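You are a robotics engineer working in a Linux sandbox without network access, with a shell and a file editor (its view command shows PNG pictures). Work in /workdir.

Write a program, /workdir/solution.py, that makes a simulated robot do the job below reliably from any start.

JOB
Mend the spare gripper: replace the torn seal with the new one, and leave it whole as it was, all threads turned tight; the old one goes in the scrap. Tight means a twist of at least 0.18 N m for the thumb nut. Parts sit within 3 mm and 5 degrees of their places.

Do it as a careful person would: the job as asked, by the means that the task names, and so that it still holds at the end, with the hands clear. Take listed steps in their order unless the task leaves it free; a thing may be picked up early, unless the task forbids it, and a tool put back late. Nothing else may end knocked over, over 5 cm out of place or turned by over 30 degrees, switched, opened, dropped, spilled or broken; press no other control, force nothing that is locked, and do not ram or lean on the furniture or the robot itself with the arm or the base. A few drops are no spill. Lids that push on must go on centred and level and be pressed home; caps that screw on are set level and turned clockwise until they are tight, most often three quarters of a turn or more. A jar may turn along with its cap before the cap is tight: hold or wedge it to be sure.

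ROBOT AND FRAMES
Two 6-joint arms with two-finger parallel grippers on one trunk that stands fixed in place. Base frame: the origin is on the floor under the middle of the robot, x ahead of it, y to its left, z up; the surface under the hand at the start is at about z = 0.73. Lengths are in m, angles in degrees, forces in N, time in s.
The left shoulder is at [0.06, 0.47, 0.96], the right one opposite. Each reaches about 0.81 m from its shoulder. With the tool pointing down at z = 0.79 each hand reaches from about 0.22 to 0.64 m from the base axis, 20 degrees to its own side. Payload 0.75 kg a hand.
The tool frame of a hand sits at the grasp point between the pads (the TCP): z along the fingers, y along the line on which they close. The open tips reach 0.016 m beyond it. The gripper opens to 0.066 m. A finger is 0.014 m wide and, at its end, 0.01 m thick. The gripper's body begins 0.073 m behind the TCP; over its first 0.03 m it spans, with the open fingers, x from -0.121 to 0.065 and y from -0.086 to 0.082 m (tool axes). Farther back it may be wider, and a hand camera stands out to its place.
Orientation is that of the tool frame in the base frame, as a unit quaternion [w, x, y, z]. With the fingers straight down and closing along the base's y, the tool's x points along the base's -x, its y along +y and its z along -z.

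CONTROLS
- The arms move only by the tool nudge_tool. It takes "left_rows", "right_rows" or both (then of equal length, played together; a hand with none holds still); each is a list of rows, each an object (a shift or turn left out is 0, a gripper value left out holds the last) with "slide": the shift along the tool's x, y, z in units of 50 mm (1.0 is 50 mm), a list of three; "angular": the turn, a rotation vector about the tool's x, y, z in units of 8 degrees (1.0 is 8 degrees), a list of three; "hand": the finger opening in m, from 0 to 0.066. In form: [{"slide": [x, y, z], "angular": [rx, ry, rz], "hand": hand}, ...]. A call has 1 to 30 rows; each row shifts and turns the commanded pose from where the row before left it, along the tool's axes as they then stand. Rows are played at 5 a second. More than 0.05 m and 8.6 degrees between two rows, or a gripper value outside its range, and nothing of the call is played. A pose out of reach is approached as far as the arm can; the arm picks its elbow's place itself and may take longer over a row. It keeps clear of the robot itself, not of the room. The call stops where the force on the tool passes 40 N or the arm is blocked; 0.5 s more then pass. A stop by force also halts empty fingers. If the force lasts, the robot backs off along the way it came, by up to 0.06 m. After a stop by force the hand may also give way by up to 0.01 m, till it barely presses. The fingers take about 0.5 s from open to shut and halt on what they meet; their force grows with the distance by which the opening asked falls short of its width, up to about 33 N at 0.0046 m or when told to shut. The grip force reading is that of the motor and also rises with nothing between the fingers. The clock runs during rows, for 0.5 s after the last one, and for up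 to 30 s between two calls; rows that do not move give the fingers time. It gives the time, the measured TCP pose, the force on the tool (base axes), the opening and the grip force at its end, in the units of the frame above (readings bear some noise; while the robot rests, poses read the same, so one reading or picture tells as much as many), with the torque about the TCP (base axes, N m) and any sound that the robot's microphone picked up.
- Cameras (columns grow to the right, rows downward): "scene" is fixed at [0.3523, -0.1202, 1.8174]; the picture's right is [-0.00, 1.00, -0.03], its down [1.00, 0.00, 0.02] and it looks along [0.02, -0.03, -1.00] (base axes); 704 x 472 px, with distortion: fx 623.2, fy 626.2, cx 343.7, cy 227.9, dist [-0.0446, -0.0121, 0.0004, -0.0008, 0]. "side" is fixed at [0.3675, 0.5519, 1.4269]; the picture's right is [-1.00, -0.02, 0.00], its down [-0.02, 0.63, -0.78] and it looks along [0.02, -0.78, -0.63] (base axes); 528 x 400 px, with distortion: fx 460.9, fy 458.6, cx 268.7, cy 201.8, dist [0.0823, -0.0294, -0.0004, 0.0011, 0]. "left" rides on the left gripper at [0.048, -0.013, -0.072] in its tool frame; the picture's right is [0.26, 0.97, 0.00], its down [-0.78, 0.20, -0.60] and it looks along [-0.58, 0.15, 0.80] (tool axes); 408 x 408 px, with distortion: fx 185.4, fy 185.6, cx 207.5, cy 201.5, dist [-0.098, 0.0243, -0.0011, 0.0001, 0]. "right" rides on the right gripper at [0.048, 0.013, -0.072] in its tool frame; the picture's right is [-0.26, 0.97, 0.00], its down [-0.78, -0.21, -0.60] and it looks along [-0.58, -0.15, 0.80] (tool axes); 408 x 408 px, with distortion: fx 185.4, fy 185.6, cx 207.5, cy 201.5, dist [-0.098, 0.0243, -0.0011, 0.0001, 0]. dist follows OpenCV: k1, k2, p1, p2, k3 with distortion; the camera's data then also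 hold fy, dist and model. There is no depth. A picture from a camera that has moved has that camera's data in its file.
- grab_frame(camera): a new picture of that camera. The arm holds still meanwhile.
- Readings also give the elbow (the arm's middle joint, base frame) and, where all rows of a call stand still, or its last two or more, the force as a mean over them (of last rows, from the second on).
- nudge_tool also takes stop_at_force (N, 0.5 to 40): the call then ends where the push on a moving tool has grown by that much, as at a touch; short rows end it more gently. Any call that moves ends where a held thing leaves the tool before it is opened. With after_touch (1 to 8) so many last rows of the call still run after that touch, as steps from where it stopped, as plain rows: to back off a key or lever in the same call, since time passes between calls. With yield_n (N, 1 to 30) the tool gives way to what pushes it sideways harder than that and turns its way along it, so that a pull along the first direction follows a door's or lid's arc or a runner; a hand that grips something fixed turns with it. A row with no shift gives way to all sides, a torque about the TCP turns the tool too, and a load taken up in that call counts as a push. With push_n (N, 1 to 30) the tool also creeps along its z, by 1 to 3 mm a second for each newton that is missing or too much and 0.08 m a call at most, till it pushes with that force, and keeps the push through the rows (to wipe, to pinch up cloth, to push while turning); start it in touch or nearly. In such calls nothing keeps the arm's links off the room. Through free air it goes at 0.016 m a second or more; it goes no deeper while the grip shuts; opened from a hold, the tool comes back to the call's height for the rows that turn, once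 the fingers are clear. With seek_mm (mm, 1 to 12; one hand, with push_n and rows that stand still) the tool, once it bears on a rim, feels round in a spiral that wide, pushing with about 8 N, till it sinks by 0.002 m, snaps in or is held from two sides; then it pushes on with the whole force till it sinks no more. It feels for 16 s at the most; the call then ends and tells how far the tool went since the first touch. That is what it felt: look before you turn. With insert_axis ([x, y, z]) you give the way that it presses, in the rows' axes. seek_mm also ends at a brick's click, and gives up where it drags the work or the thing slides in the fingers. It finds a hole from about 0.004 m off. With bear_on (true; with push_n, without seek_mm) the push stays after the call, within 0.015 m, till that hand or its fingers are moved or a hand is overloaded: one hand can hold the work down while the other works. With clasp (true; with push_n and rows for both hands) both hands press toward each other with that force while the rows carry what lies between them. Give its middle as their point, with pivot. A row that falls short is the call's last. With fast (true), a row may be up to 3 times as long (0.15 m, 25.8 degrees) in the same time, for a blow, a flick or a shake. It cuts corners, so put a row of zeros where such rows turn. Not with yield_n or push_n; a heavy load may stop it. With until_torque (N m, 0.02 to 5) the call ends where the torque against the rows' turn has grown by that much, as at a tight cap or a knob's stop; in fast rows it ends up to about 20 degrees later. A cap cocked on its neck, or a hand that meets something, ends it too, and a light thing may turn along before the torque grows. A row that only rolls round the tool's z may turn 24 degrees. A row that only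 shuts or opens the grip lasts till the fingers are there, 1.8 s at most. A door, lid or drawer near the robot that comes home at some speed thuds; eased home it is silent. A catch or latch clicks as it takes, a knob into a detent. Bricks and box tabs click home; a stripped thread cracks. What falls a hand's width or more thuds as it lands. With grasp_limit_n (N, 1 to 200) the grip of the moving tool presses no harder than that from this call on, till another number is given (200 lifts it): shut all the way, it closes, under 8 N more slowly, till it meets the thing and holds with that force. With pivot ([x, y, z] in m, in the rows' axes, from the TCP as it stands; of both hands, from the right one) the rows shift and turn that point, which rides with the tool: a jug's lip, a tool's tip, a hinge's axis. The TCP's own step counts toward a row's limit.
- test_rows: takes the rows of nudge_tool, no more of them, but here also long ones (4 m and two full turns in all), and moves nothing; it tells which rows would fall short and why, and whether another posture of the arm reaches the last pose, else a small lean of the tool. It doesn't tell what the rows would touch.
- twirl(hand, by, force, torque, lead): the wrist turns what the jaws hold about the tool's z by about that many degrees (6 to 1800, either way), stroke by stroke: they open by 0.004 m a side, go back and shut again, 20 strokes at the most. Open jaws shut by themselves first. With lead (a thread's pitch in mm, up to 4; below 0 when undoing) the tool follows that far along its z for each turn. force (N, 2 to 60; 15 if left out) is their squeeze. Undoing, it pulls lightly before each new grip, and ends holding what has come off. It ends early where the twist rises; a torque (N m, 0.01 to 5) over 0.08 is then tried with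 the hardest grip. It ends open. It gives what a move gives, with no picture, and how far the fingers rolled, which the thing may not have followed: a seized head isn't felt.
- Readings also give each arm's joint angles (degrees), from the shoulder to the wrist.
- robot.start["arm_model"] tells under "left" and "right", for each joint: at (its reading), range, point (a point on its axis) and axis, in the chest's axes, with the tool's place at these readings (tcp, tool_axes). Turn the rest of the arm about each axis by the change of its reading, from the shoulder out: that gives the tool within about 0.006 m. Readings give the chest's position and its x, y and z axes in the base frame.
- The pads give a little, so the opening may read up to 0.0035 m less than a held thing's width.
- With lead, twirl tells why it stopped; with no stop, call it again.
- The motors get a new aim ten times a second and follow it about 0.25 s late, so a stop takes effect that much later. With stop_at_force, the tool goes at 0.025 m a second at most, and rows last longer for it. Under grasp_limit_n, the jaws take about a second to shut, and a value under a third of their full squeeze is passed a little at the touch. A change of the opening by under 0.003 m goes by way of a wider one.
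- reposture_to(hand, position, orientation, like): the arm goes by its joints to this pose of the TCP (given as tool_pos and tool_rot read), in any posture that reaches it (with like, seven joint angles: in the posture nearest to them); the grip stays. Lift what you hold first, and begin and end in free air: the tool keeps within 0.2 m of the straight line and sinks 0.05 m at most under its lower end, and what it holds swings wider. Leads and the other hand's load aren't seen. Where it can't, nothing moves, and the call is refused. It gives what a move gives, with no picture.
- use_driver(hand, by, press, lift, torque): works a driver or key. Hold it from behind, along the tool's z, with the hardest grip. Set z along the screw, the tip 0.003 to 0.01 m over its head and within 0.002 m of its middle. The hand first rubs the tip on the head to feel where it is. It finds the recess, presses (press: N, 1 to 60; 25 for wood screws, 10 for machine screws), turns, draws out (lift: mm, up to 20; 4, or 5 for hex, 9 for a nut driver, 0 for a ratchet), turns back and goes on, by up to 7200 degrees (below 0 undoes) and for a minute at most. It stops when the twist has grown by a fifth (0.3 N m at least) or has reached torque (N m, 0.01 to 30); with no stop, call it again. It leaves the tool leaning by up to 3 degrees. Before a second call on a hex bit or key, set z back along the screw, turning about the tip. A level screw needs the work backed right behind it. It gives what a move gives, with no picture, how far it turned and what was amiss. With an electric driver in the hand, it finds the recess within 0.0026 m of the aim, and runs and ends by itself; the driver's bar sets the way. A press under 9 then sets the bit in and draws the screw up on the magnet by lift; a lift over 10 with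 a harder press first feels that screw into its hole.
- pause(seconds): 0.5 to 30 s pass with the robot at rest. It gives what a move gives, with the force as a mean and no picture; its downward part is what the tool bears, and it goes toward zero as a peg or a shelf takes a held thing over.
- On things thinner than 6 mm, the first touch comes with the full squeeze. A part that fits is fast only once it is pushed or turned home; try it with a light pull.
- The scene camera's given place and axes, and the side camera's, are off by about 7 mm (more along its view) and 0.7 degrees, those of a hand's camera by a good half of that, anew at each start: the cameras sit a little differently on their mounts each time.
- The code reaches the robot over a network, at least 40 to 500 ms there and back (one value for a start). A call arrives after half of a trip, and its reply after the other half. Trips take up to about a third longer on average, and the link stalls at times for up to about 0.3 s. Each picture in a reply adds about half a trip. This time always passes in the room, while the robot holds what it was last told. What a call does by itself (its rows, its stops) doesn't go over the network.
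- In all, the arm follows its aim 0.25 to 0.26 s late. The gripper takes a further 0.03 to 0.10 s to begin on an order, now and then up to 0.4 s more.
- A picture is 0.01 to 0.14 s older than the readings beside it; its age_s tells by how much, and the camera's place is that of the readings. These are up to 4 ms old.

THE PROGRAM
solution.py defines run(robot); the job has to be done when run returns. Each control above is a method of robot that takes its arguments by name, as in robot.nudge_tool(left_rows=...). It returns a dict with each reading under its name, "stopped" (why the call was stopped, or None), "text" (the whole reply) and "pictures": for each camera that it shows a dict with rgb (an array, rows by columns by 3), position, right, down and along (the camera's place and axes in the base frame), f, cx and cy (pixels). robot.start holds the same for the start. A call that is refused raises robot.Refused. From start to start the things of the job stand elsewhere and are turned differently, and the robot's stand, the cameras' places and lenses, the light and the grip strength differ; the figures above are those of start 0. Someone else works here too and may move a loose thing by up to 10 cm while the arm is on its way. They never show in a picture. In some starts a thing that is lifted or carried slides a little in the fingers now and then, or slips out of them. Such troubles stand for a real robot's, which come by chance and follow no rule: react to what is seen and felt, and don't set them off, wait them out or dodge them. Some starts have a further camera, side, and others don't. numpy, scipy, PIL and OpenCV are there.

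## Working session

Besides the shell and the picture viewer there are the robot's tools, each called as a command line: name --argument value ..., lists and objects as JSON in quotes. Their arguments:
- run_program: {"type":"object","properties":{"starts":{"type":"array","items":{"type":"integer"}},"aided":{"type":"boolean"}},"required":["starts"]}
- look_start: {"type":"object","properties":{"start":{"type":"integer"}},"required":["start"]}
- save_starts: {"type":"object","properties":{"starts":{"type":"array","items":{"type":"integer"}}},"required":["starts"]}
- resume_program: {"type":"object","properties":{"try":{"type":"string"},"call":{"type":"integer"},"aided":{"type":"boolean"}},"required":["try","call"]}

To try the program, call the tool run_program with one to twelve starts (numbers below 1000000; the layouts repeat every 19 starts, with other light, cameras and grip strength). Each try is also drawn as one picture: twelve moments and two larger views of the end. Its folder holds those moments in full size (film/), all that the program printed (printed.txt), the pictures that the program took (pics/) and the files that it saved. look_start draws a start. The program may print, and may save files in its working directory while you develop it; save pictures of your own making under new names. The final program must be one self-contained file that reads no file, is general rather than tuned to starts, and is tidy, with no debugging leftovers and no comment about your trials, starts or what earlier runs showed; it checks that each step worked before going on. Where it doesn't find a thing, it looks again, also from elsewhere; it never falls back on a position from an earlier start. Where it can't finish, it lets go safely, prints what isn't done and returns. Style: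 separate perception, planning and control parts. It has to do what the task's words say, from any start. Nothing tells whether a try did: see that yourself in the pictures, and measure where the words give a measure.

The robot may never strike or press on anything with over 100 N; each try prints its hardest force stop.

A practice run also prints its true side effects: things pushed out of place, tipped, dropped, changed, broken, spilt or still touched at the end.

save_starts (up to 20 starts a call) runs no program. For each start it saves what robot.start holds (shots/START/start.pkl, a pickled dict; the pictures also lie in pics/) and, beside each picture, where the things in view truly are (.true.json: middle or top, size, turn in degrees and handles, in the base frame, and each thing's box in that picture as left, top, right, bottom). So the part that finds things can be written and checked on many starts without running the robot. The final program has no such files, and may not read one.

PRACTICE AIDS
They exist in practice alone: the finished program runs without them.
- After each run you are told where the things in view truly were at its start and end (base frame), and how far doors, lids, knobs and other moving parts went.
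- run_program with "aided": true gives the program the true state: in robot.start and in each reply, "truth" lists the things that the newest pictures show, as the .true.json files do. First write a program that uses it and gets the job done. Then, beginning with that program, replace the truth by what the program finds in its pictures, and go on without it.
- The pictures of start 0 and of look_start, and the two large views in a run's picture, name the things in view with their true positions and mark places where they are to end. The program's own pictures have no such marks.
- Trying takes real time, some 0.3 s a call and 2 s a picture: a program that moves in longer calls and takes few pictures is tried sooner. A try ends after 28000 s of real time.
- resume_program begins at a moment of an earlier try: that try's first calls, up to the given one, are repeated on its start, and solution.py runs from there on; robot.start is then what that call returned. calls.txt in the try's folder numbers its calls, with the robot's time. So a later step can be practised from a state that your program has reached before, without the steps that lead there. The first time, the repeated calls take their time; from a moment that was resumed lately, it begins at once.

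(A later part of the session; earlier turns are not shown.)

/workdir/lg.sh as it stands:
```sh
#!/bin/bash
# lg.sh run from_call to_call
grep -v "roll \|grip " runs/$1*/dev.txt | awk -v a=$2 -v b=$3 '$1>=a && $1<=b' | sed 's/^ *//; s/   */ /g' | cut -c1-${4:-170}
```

run_program --starts '[38,39,40,41,42,43,44,46]' --aided true

```text
start 38: the program ran to its end; ended at 877 s after 293 calls; force stops 0; side effects: gr nut0 on the floor; picture: runs/025_start38/film.png
truly, at the start (base frame, m): seal middle [0.376, 0.017, 0.749], turned -83.0 degrees; cover plate middle [0.414, -0.13, 0.856], turned -90.0 degrees; thumb nut middle [0.414, -0.067, 0.869], turned -90.0 degrees; gripper finger middle [0.414, -0.107, 0.901], turned -90.0 degrees; thumb nut middle [0.414, -0.193, 0.869], turned -90.0 degrees; gripper finger middle [0.414, -0.153, 0.901], turned 90.0 degrees; torn seal middle [0.414, -0.13, 0.847], turned -90.0 degrees; scrap top [0.504, -0.4, 0.733], turned -90.0 degrees; garnish board middle [0.349, 0.535, 0.803], turned 0.0 degrees; garnish board middle [0.349, 0.49, 0.803], turned 0.0 degrees; beaker middle [0.514, 0.545, 0.771], turned 90.0 degrees; garnish board middle [0.349, 0.445, 0.803], turned 0.0 degrees; board block middle [0.349, 0.49, 0.743], turned -90.0 degrees; beaker middle [0.514, 0.445, 0.771], turned 90.0 degrees; scrap tray middle [0.504, -0.4, 0.745], turned -90.0 degrees; leaflet middle [0.713, 0.79, 0.863], turned -90.0 degrees
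truly, at the end (base frame, m): seal middle [0.413, -0.13, 0.847], turned -90.0 degrees; cover plate middle [0.414, -0.129, 0.856], turned -90.0 degrees; thumb nut middle [-0.223, -0.188, 0.008], turned 95.0 degrees; gripper finger middle [0.372, -0.483, 0.769], turned -152.0 degrees; thumb nut middle [0.297, -0.422, 0.738], turned -98.0 degrees; gripper finger middle [0.293, -0.16, 0.769], turned 88.0 degrees; torn seal middle [0.615, -0.485, 0.735], turned -91.0 degrees; scrap top [0.498, -0.399, 0.733], turned -90.0 degrees; garnish board middle [0.349, 0.445, 0.803], turned 0.0 degrees; garnish board middle [0.349, 0.49, 0.803], turned 0.0 degrees; garnish board middle [0.349, 0.535, 0.803], turned 0.0 degrees; board block middle [0.349, 0.49, 0.743], turned -90.0 degrees; beaker middle [0.514, 0.445, 0.771], turned 90.0 degrees; scrap tray middle [0.498, -0.399, 0.745], turned -90.0 degrees; beaker middle [0.514, 0.545, 0.771], turned 90.0 degrees
trying again: the thumb nut slipped out of the jaws
trying again: the torn seal slipped out of the jaws
trying again: there is no way to take the thumb nut
trying again: there is no way to take the thumb nut
trying again: there is no way to take the thumb nut
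trying again: there is no way to take the thumb nut
trying again: there is no way to take the thumb nut
trying again: there is no way to take the thumb nut
trying again: there is no way to take the thumb nut
trying again: there is no way to take the thumb nut
trying again: there is no way to take the thumb nut
trying again: there is no way to take the thumb nut
stopped: the thumb nut could not be brought to the seat
not done: thumb nut to the seat
not done: thumb nut to the seat
not done: finger to the seat
not done: finger to the seat
not done: torn seal to the tray

start 39: the program ran to its end; ended at 353 s after 85 calls; force stops 0; side effects: none; picture: runs/025_start39/film.png
truly, at the start (base frame, m): seal middle [0.413, 0.12, 0.749], turned -93.0 degrees; cover plate middle [0.414, -0.13, 0.856], turned -90.0 degrees; thumb nut middle [0.414, -0.067, 0.869], turned -90.0 degrees; gripper finger middle [0.414, -0.107, 0.901], turned -90.0 degrees; thumb nut middle [0.414, -0.193, 0.869], turned -90.0 degrees; gripper finger middle [0.414, -0.153, 0.901], turned 90.0 degrees; torn seal middle [0.414, -0.13, 0.847], turned -90.0 degrees; scrap top [0.504, -0.4, 0.733], turned -90.0 degrees; seal block middle [0.413, 0.12, 0.737], turned -93.0 degrees; scrap tray middle [0.504, -0.4, 0.745], turned -90.0 degrees; leaflet middle [0.7, -0.045, 0.863], turned -93.0 degrees; garnish board middle [0.349, 0.445, 0.803], turned 0.0 degrees
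truly, at the end (base frame, m): seal middle [0.413, 0.12, 0.749], turned -93.0 degrees; cover plate middle [0.414, -0.13, 0.856], turned -90.0 degrees; thumb nut middle [0.414, -0.067, 0.869], turned -90.0 degrees; gripper finger middle [0.377, -0.499, 0.769], turned -149.0 degrees; thumb nut middle [0.414, -0.193, 0.869], turned -90.0 degrees; gripper finger middle [0.414, -0.153, 0.902], turned 90.0 degrees; torn seal middle [0.414, -0.13, 0.847], turned -90.0 degrees; scrap top [0.504, -0.4, 0.733], turned -90.0 degrees; garnish board middle [0.349, 0.445, 0.803], turned 0.0 degrees; board block middle [0.349, 0.49, 0.743], turned -90.0 degrees; beaker middle [0.514, 0.445, 0.771], turned 90.0 degrees; scrap tray middle [0.504, -0.4, 0.745], turned -90.0 degrees; seal block middle [0.413, 0.12, 0.737], turned -93.0 degrees
trying again: the finger slipped out of the jaws
trying again: there is no way to take the finger
trying again: the finger is not where it was
trying again: the finger is not where it was
trying again: the finger is not where it was
trying again: the finger is not where it was
trying again: the finger is not where it was
trying again: the finger is not where it was
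trying again: the finger is not where it was
trying again: the finger is not where it was
trying again: the finger is not where it was
trying again: the finger is not where it was
stopped: the finger could not be brought to the table
not done: finger to the table
not done: thumb nut to the table
not done: thumb nut to the table
not done: cover plate to the table
not done: torn seal to the tray
not done: new seal to the seat
not done: cover plate to the seat
not done: thumb nut to the seat
not done: thumb nut to the seat
not done: finger to the seat
not done: finger to the seat
not done: torn seal to the tray

start 40: the program ran to its end; ended at 936 s after 334 calls; force stops 0; side effects: none; picture: runs/025_start40/film.png
truly, at the start (base frame, m): seal middle [0.375, 0.037, 0.749], turned -87.0 degrees; cover plate middle [0.364, -0.18, 0.856], turned -90.0 degrees; thumb nut middle [0.364, -0.117, 0.869], turned -90.0 degrees; gripper finger middle [0.364, -0.157, 0.901], turned -90.0 degrees; thumb nut middle [0.364, -0.243, 0.869], turned -90.0 degrees; gripper finger middle [0.364, -0.203, 0.901], turned 90.0 degrees; torn seal middle [0.364, -0.18, 0.847], turned -90.0 degrees; scrap top [0.454, -0.45, 0.733], turned -90.0 degrees; seal block middle [0.375, 0.037, 0.737], turned -87.0 degrees; scrap tray middle [0.454, -0.45, 0.745], turned -90.0 degrees; leaflet middle [0.654, -0.135, 0.863], turned -85.0 degrees; garnish board middle [0.299, 0.395, 0.803], turned 0.0 degrees
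truly, at the end (base frame, m): seal middle [0.365, -0.179, 0.847], turned -90.0 degrees; cover plate middle [0.365, -0.179, 0.856], turned -90.0 degrees; thumb nut middle [0.364, -0.117, 0.869], turned -65.0 degrees; gripper finger middle [0.497, -0.252, 0.769], turned -91.0 degrees; thumb nut middle [0.372, -0.235, 0.873], turned -45.0 degrees; gripper finger middle [0.527, -0.162, 0.742], turned -25.0 degrees; torn seal middle [0.602, -0.507, 0.735], turned -76.0 degrees; scrap top [0.453, -0.45, 0.733], turned -90.0 degrees; board block middle [0.299, 0.44, 0.743], turned -90.0 degrees; beaker middle [0.464, 0.395, 0.771], turned 90.0 degrees; scrap tray middle [0.453, -0.45, 0.745], turned -90.0 degrees; seal block middle [0.376, 0.037, 0.737], turned -87.0 degrees
trying again: the finger slipped out of the jaws
trying again: the thumb nut slipped out of the jaws
trying again: the cover plate slipped out of the jaws
trying again: the thumb nut slipped out of the jaws
trying again: the thumb nut is not where it was
trying again: there is no way to take the thumb nut
trying again: there is no way to take the thumb nut
trying again: there is no way to take the thumb nut
trying again: there is no way to take the thumb nut
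trying again: there is no way to take the thumb nut
trying again: there is no way to take the thumb nut
trying again: there is no way to take the thumb nut
trying again: there is no way to take the thumb nut
trying again: there is no way to take the thumb nut
trying again: there is no way to take the thumb nut
stopped: the thumb nut could not be brought to the seat
not done: thumb nut to the seat
not done: finger to the seat
not done: finger to the seat
not done: torn seal to the tray

start 41: the program ran to its end; ended at 3054 s after 1056 calls; force stops 0; side effects: none; picture: runs/025_start41/film.png
truly, at the start (base frame, m): seal middle [0.303, 0.013, 0.749], turned -54.0 degrees; cover plate middle [0.364, -0.18, 0.856], turned -90.0 degrees; thumb nut middle [0.364, -0.117, 0.869], turned -90.0 degrees; gripper finger middle [0.364, -0.157, 0.901], turned -90.0 degrees; thumb nut middle [0.364, -0.243, 0.869], turned -90.0 degrees; gripper finger middle [0.364, -0.203, 0.901], turned 90.0 degrees; torn seal middle [0.364, -0.18, 0.847], turned -90.0 degrees; scrap top [0.454, -0.45, 0.733], turned -90.0 degrees; garnish board middle [0.299, 0.485, 0.803], turned 0.0 degrees; garnish board middle [0.299, 0.44, 0.803], turned 0.0 degrees; garnish board middle [0.299, 0.395, 0.803], turned 0.0 degrees; beaker middle [0.464, 0.495, 0.771], turned 90.0 degrees; beaker middle [0.464, 0.395, 0.771], turned 90.0 degrees; board block middle [0.299, 0.44, 0.743], turned -90.0 degrees; scrap tray middle [0.454, -0.45, 0.745], turned -90.0 degrees; leaflet middle [0.663, 0.74, 0.863], turned -90.0 degrees
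truly, at the end (base frame, m): seal middle [0.364, -0.179, 0.847], turned -90.0 degrees; cover plate middle [0.363, -0.18, 0.856], turned -90.0 degrees; thumb nut middle [0.364, -0.117, 0.869], turned -164.0 degrees; gripper finger middle [0.472, -0.27, 0.769], turned 119.0 degrees; thumb nut middle [0.358, -0.28, 0.738], turned 173.0 degrees; gripper finger middle [0.6, -0.496, 0.769], turned 30.0 degrees; torn seal middle [0.46, -0.449, 0.739], turned -89.0 degrees; scrap top [0.453, -0.449, 0.733], turned -90.0 degrees; garnish board middle [0.299, 0.395, 0.803], turned 0.0 degrees; garnish board middle [0.299, 0.44, 0.803], turned 0.0 degrees; garnish board middle [0.299, 0.485, 0.803], turned 0.0 degrees; board block middle [0.299, 0.44, 0.743], turned -90.0 degrees; beaker middle [0.464, 0.395, 0.771], turned 90.0 degrees; beaker middle [0.464, 0.495, 0.771], turned 90.0 degrees; scrap tray middle [0.453, -0.449, 0.745], turned -90.0 degrees
trying again: the thumb nut slipped out of the jaws
trying again: the thumb nut slipped out of the jaws
trying again: the thumb nut slipped out of the jaws
trying again: there is no way to take the torn seal
trying again: there is no way to take the thumb nut
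trying again: the thumb nut is not where it was
trying again: a thumb nut does not get tight
trying again: a thumb nut does not get tight
trying again: a thumb nut does not get tight
trying again: a thumb nut does not get tight
trying again: a thumb nut does not get tight
trying again: a thumb nut does not get tight
trying again: a thumb nut does not get tight
stopped: the thumb nut could not be brought to the seat
not done: thumb nut to the seat
not done: thumb nut to the seat
not done: finger to the seat
not done: finger to the seat
not done: torn seal to the tray

start 42: the program ran to its end; ended at 654 s after 253 calls; force stops 0; side effects: none; picture: runs/025_start42/film.png
truly, at the start (base frame, m): seal middle [0.396, 0.103, 0.749], turned -78.0 degrees; cover plate middle [0.414, -0.13, 0.856], turned -90.0 degrees; thumb nut middle [0.414, -0.067, 0.869], turned -90.0 degrees; gripper finger middle [0.414, -0.107, 0.901], turned -90.0 degrees; thumb nut middle [0.414, -0.193, 0.869], turned -90.0 degrees; gripper finger middle [0.414, -0.153, 0.901], turned 90.0 degrees; torn seal middle [0.414, -0.13, 0.847], turned -90.0 degrees; scrap top [0.504, -0.4, 0.733], turned -90.0 degrees; scrap tray middle [0.504, -0.4, 0.745], turned -90.0 degrees; seal block middle [0.396, 0.103, 0.737], turned -78.0 degrees; leaflet middle [0.675, -0.042, 0.863], turned -86.0 degrees
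truly, at the end (base frame, m): seal middle [0.415, -0.13, 0.847], turned -90.0 degrees; cover plate middle [0.415, -0.129, 0.856], turned -90.0 degrees; thumb nut middle [0.277, -0.087, 0.738], turned -37.0 degrees; gripper finger middle [0.386, -0.502, 0.769], turned -150.0 degrees; thumb nut middle [0.273, -0.149, 0.738], turned 95.0 degrees; gripper finger middle [0.433, -0.271, 0.742], turned 80.0 degrees; torn seal middle [0.507, -0.399, 0.739], turned -89.0 degrees; scrap top [0.499, -0.4, 0.733], turned -90.0 degrees; garnish board middle [0.349, 0.445, 0.803], turned 0.0 degrees; garnish board middle [0.349, 0.49, 0.803], turned 0.0 degrees; garnish board middle [0.349, 0.535, 0.803], turned 0.0 degrees; board block middle [0.349, 0.49, 0.743], turned -90.0 degrees; beaker middle [0.514, 0.445, 0.771], turned 90.0 degrees; scrap tray middle [0.499, -0.4, 0.745], turned -90.0 degrees; beaker middle [0.514, 0.545, 0.771], turned 90.0 degrees; seal block middle [0.395, 0.103, 0.737], turned -78.0 degrees
trying again: the finger slipped out of the jaws
trying again: the cover plate is not where it was
trying again: the thumb nut slipped out of the jaws
trying again: there is no way to take the torn seal
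trying again: there is no way to take the thumb nut
trying again: there is no way to take the thumb nut
trying again: there is no way to take the thumb nut
trying again: there is no way to take the thumb nut
trying again: there is no way to take the thumb nut
trying again: there is no way to take the thumb nut
trying again: there is no way to take the thumb nut
trying again: there is no way to take the thumb nut
trying again: there is no way to take the thumb nut
trying again: there is no way to take the thumb nut
stopped: the thumb nut could not be brought to the seat
not done: thumb nut to the seat
not done: thumb nut to the seat
not done: finger to the seat
not done: finger to the seat
not done: torn seal to the tray

start 43: the program ran to its end; ended at 661 s after 271 calls; force stops 0; side effects: none; picture: runs/025_start43/film.png
truly, at the start (base frame, m): seal middle [0.558, 0.114, 0.749], turned -92.0 degrees; cover plate middle [0.414, -0.13, 0.856], turned -90.0 degrees; thumb nut middle [0.414, -0.067, 0.869], turned -90.0 degrees; gripper finger middle [0.414, -0.107, 0.901], turned -90.0 degrees; thumb nut middle [0.414, -0.193, 0.869], turned -90.0 degrees; gripper finger middle [0.414, -0.153, 0.901], turned 90.0 degrees; torn seal middle [0.414, -0.13, 0.847], turned -90.0 degrees; scrap top [0.504, -0.4, 0.733], turned -90.0 degrees; seal block middle [0.558, 0.114, 0.737], turned -92.0 degrees; scrap tray middle [0.504, -0.4, 0.745], turned -90.0 degrees; leaflet middle [0.708, -0.175, 0.863], turned -91.0 degrees; garnish board middle [0.349, 0.445, 0.803], turned 0.0 degrees
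truly, at the end (base frame, m): seal middle [0.414, -0.13, 0.847], turned -91.0 degrees; cover plate middle [0.415, -0.129, 0.856], turned -90.0 degrees; thumb nut middle [0.345, -0.161, 0.738], turned 85.0 degrees; gripper finger middle [0.532, -0.225, 0.769], turned 119.0 degrees; thumb nut middle [0.33, -0.221, 0.738], turned 69.0 degrees; gripper finger middle [0.284, -0.126, 0.742], turned -22.0 degrees; torn seal middle [0.507, -0.401, 0.739], turned -90.0 degrees; scrap top [0.505, -0.4, 0.733], turned -90.0 degrees; garnish board middle [0.349, 0.445, 0.803], turned 0.0 degrees; board block middle [0.349, 0.49, 0.743], turned -90.0 degrees; beaker middle [0.514, 0.445, 0.771], turned 90.0 degrees; scrap tray middle [0.505, -0.4, 0.745], turned -90.0 degrees; beaker middle [0.514, 0.545, 0.771], turned 90.0 degrees
trying again: the finger slipped out of the jaws
trying again: the thumb nut slipped out of the jaws
trying again: the thumb nut slipped out of the jaws
trying again: the cover plate slipped out of the jaws
trying again: the new seal slipped out of the jaws
trying again: the cover plate is not where it was
trying again: the torn seal slipped out of the jaws
trying again: there is no way to take the thumb nut
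trying again: there is no way to take the thumb nut
trying again: there is no way to take the thumb nut
trying again: there is no way to take the thumb nut
trying again: there is no way to take the thumb nut
trying again: there is no way to take the thumb nut
trying again: there is no way to take the thumb nut
trying again: there is no way to take the thumb nut
trying again: there is no way to take the thumb nut
trying again: there is no way to take the thumb nut
trying again: there is no way to take the thumb nut
stopped: the thumb nut could not be brought to the seat
not done: thumb nut to the seat
not done: thumb nut to the seat
not done: finger to the seat
not done: finger to the seat
not done: torn seal to the tray

start 44: the program ran to its end; ended at 1176 s after 476 calls; force stops 3, the hardest at 43 N; side effects: none; picture: runs/025_start44/film.png
truly, at the start (base frame, m): seal middle [0.378, 0.046, 0.749], turned -55.0 degrees; cover plate middle [0.414, -0.13, 0.856], turned -90.0 degrees; thumb nut middle [0.414, -0.067, 0.869], turned -90.0 degrees; gripper finger middle [0.414, -0.107, 0.901], turned -90.0 degrees; thumb nut middle [0.414, -0.193, 0.869], turned -90.0 degrees; gripper finger middle [0.414, -0.153, 0.901], turned 90.0 degrees; torn seal middle [0.414, -0.13, 0.847], turned -90.0 degrees; scrap top [0.504, -0.4, 0.733], turned -90.0 degrees; seal block middle [0.378, 0.046, 0.737], turned -55.0 degrees; scrap tray middle [0.504, -0.4, 0.745], turned -90.0 degrees; leaflet middle [0.704, -0.164, 0.863], turned -93.0 degrees
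truly, at the end (base frame, m): seal middle [0.414, -0.129, 0.847], turned -90.0 degrees; cover plate middle [0.414, -0.129, 0.856], turned -90.0 degrees; thumb nut middle [0.414, -0.067, 0.869], turned 48.0 degrees; gripper finger middle [0.414, -0.107, 0.901], turned -90.0 degrees; thumb nut middle [0.414, -0.193, 0.869], turned -102.0 degrees; gripper finger middle [0.414, -0.153, 0.901], turned 90.0 degrees; torn seal middle [0.506, -0.398, 0.739], turned -90.0 degrees; scrap top [0.504, -0.4, 0.733], turned -90.0 degrees; garnish board middle [0.349, 0.445, 0.803], turned 0.0 degrees; garnish board middle [0.349, 0.49, 0.803], turned 0.0 degrees; board block middle [0.349, 0.49, 0.743], turned -90.0 degrees; beaker middle [0.514, 0.445, 0.771], turned 90.0 degrees; scrap tray middle [0.504, -0.4, 0.745], turned -90.0 degrees; seal block middle [0.379, 0.046, 0.737], turned -55.0 degrees
trying again: the thumb nut slipped out of the jaws
trying again: the thumb nut slipped out of the jaws
trying again: the thumb nut slipped out of the jaws
trying again: the scrap tray is not where it was

start 46: the program ran to its end; ended at 712 s after 260 calls; force stops 0; side effects: none; picture: runs/025_start46/film.png
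truly, at the start (base frame, m): seal middle [0.448, 0.038, 0.749], turned -63.0 degrees; cover plate middle [0.414, -0.13, 0.856], turned -90.0 degrees; thumb nut middle [0.414, -0.067, 0.869], turned -90.0 degrees; gripper finger middle [0.414, -0.107, 0.901], turned -90.0 degrees; thumb nut middle [0.414, -0.193, 0.869], turned -90.0 degrees; gripper finger middle [0.414, -0.153, 0.901], turned 90.0 degrees; torn seal middle [0.414, -0.13, 0.847], turned -90.0 degrees; scrap top [0.389, -0.281, 0.733], turned -21.0 degrees; seal block middle [0.448, 0.038, 0.737], turned -63.0 degrees; scrap tray middle [0.389, -0.281, 0.745], turned -21.0 degrees; leaflet middle [0.673, -0.024, 0.863], turned -95.0 degrees
truly, at the end (base frame, m): seal middle [0.413, -0.131, 0.847], turned -90.0 degrees; cover plate middle [0.415, -0.129, 0.856], turned -90.0 degrees; thumb nut middle [0.389, -0.033, 0.742], turned -50.0 degrees; gripper finger middle [0.435, -0.452, 0.769], turned -120.0 degrees; thumb nut middle [0.494, -0.498, 0.738], turned -103.0 degrees; gripper finger middle [0.318, -0.429, 0.769], turned 61.0 degrees; torn seal middle [0.595, -0.372, 0.735], turned -104.0 degrees; scrap top [0.395, -0.283, 0.733], turned -16.0 degrees; garnish board middle [0.349, 0.445, 0.803], turned 0.0 degrees; garnish board middle [0.349, 0.49, 0.803], turned 0.0 degrees; garnish board middle [0.349, 0.535, 0.803], turned 0.0 degrees; scrap tray middle [0.395, -0.283, 0.745], turned -16.0 degrees; board block middle [0.349, 0.49, 0.743], turned -90.0 degrees; beaker middle [0.514, 0.445, 0.771], turned 90.0 degrees; beaker middle [0.514, 0.545, 0.771], turned 90.0 degrees
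trying again: the thumb nut slipped out of the jaws
trying again: there is no way to take the thumb nut
trying again: there is no way to take the thumb nut
trying again: there is no way to take the thumb nut
trying again: there is no way to take the thumb nut
trying again: there is no way to take the thumb nut
trying again: there is no way to take the thumb nut
trying again: there is no way to take the thumb nut
trying again: there is no way to take the thumb nut
trying again: there is no way to take the thumb nut
trying again: there is no way to take the thumb nut
trying again: there is no way to take the thumb nut
stopped: the thumb nut could not be brought to the seat
not done: thumb nut to the seat
not done: thumb nut to the seat
not done: finger to the seat
not done: finger to the seat
not done: torn seal to the tray
```

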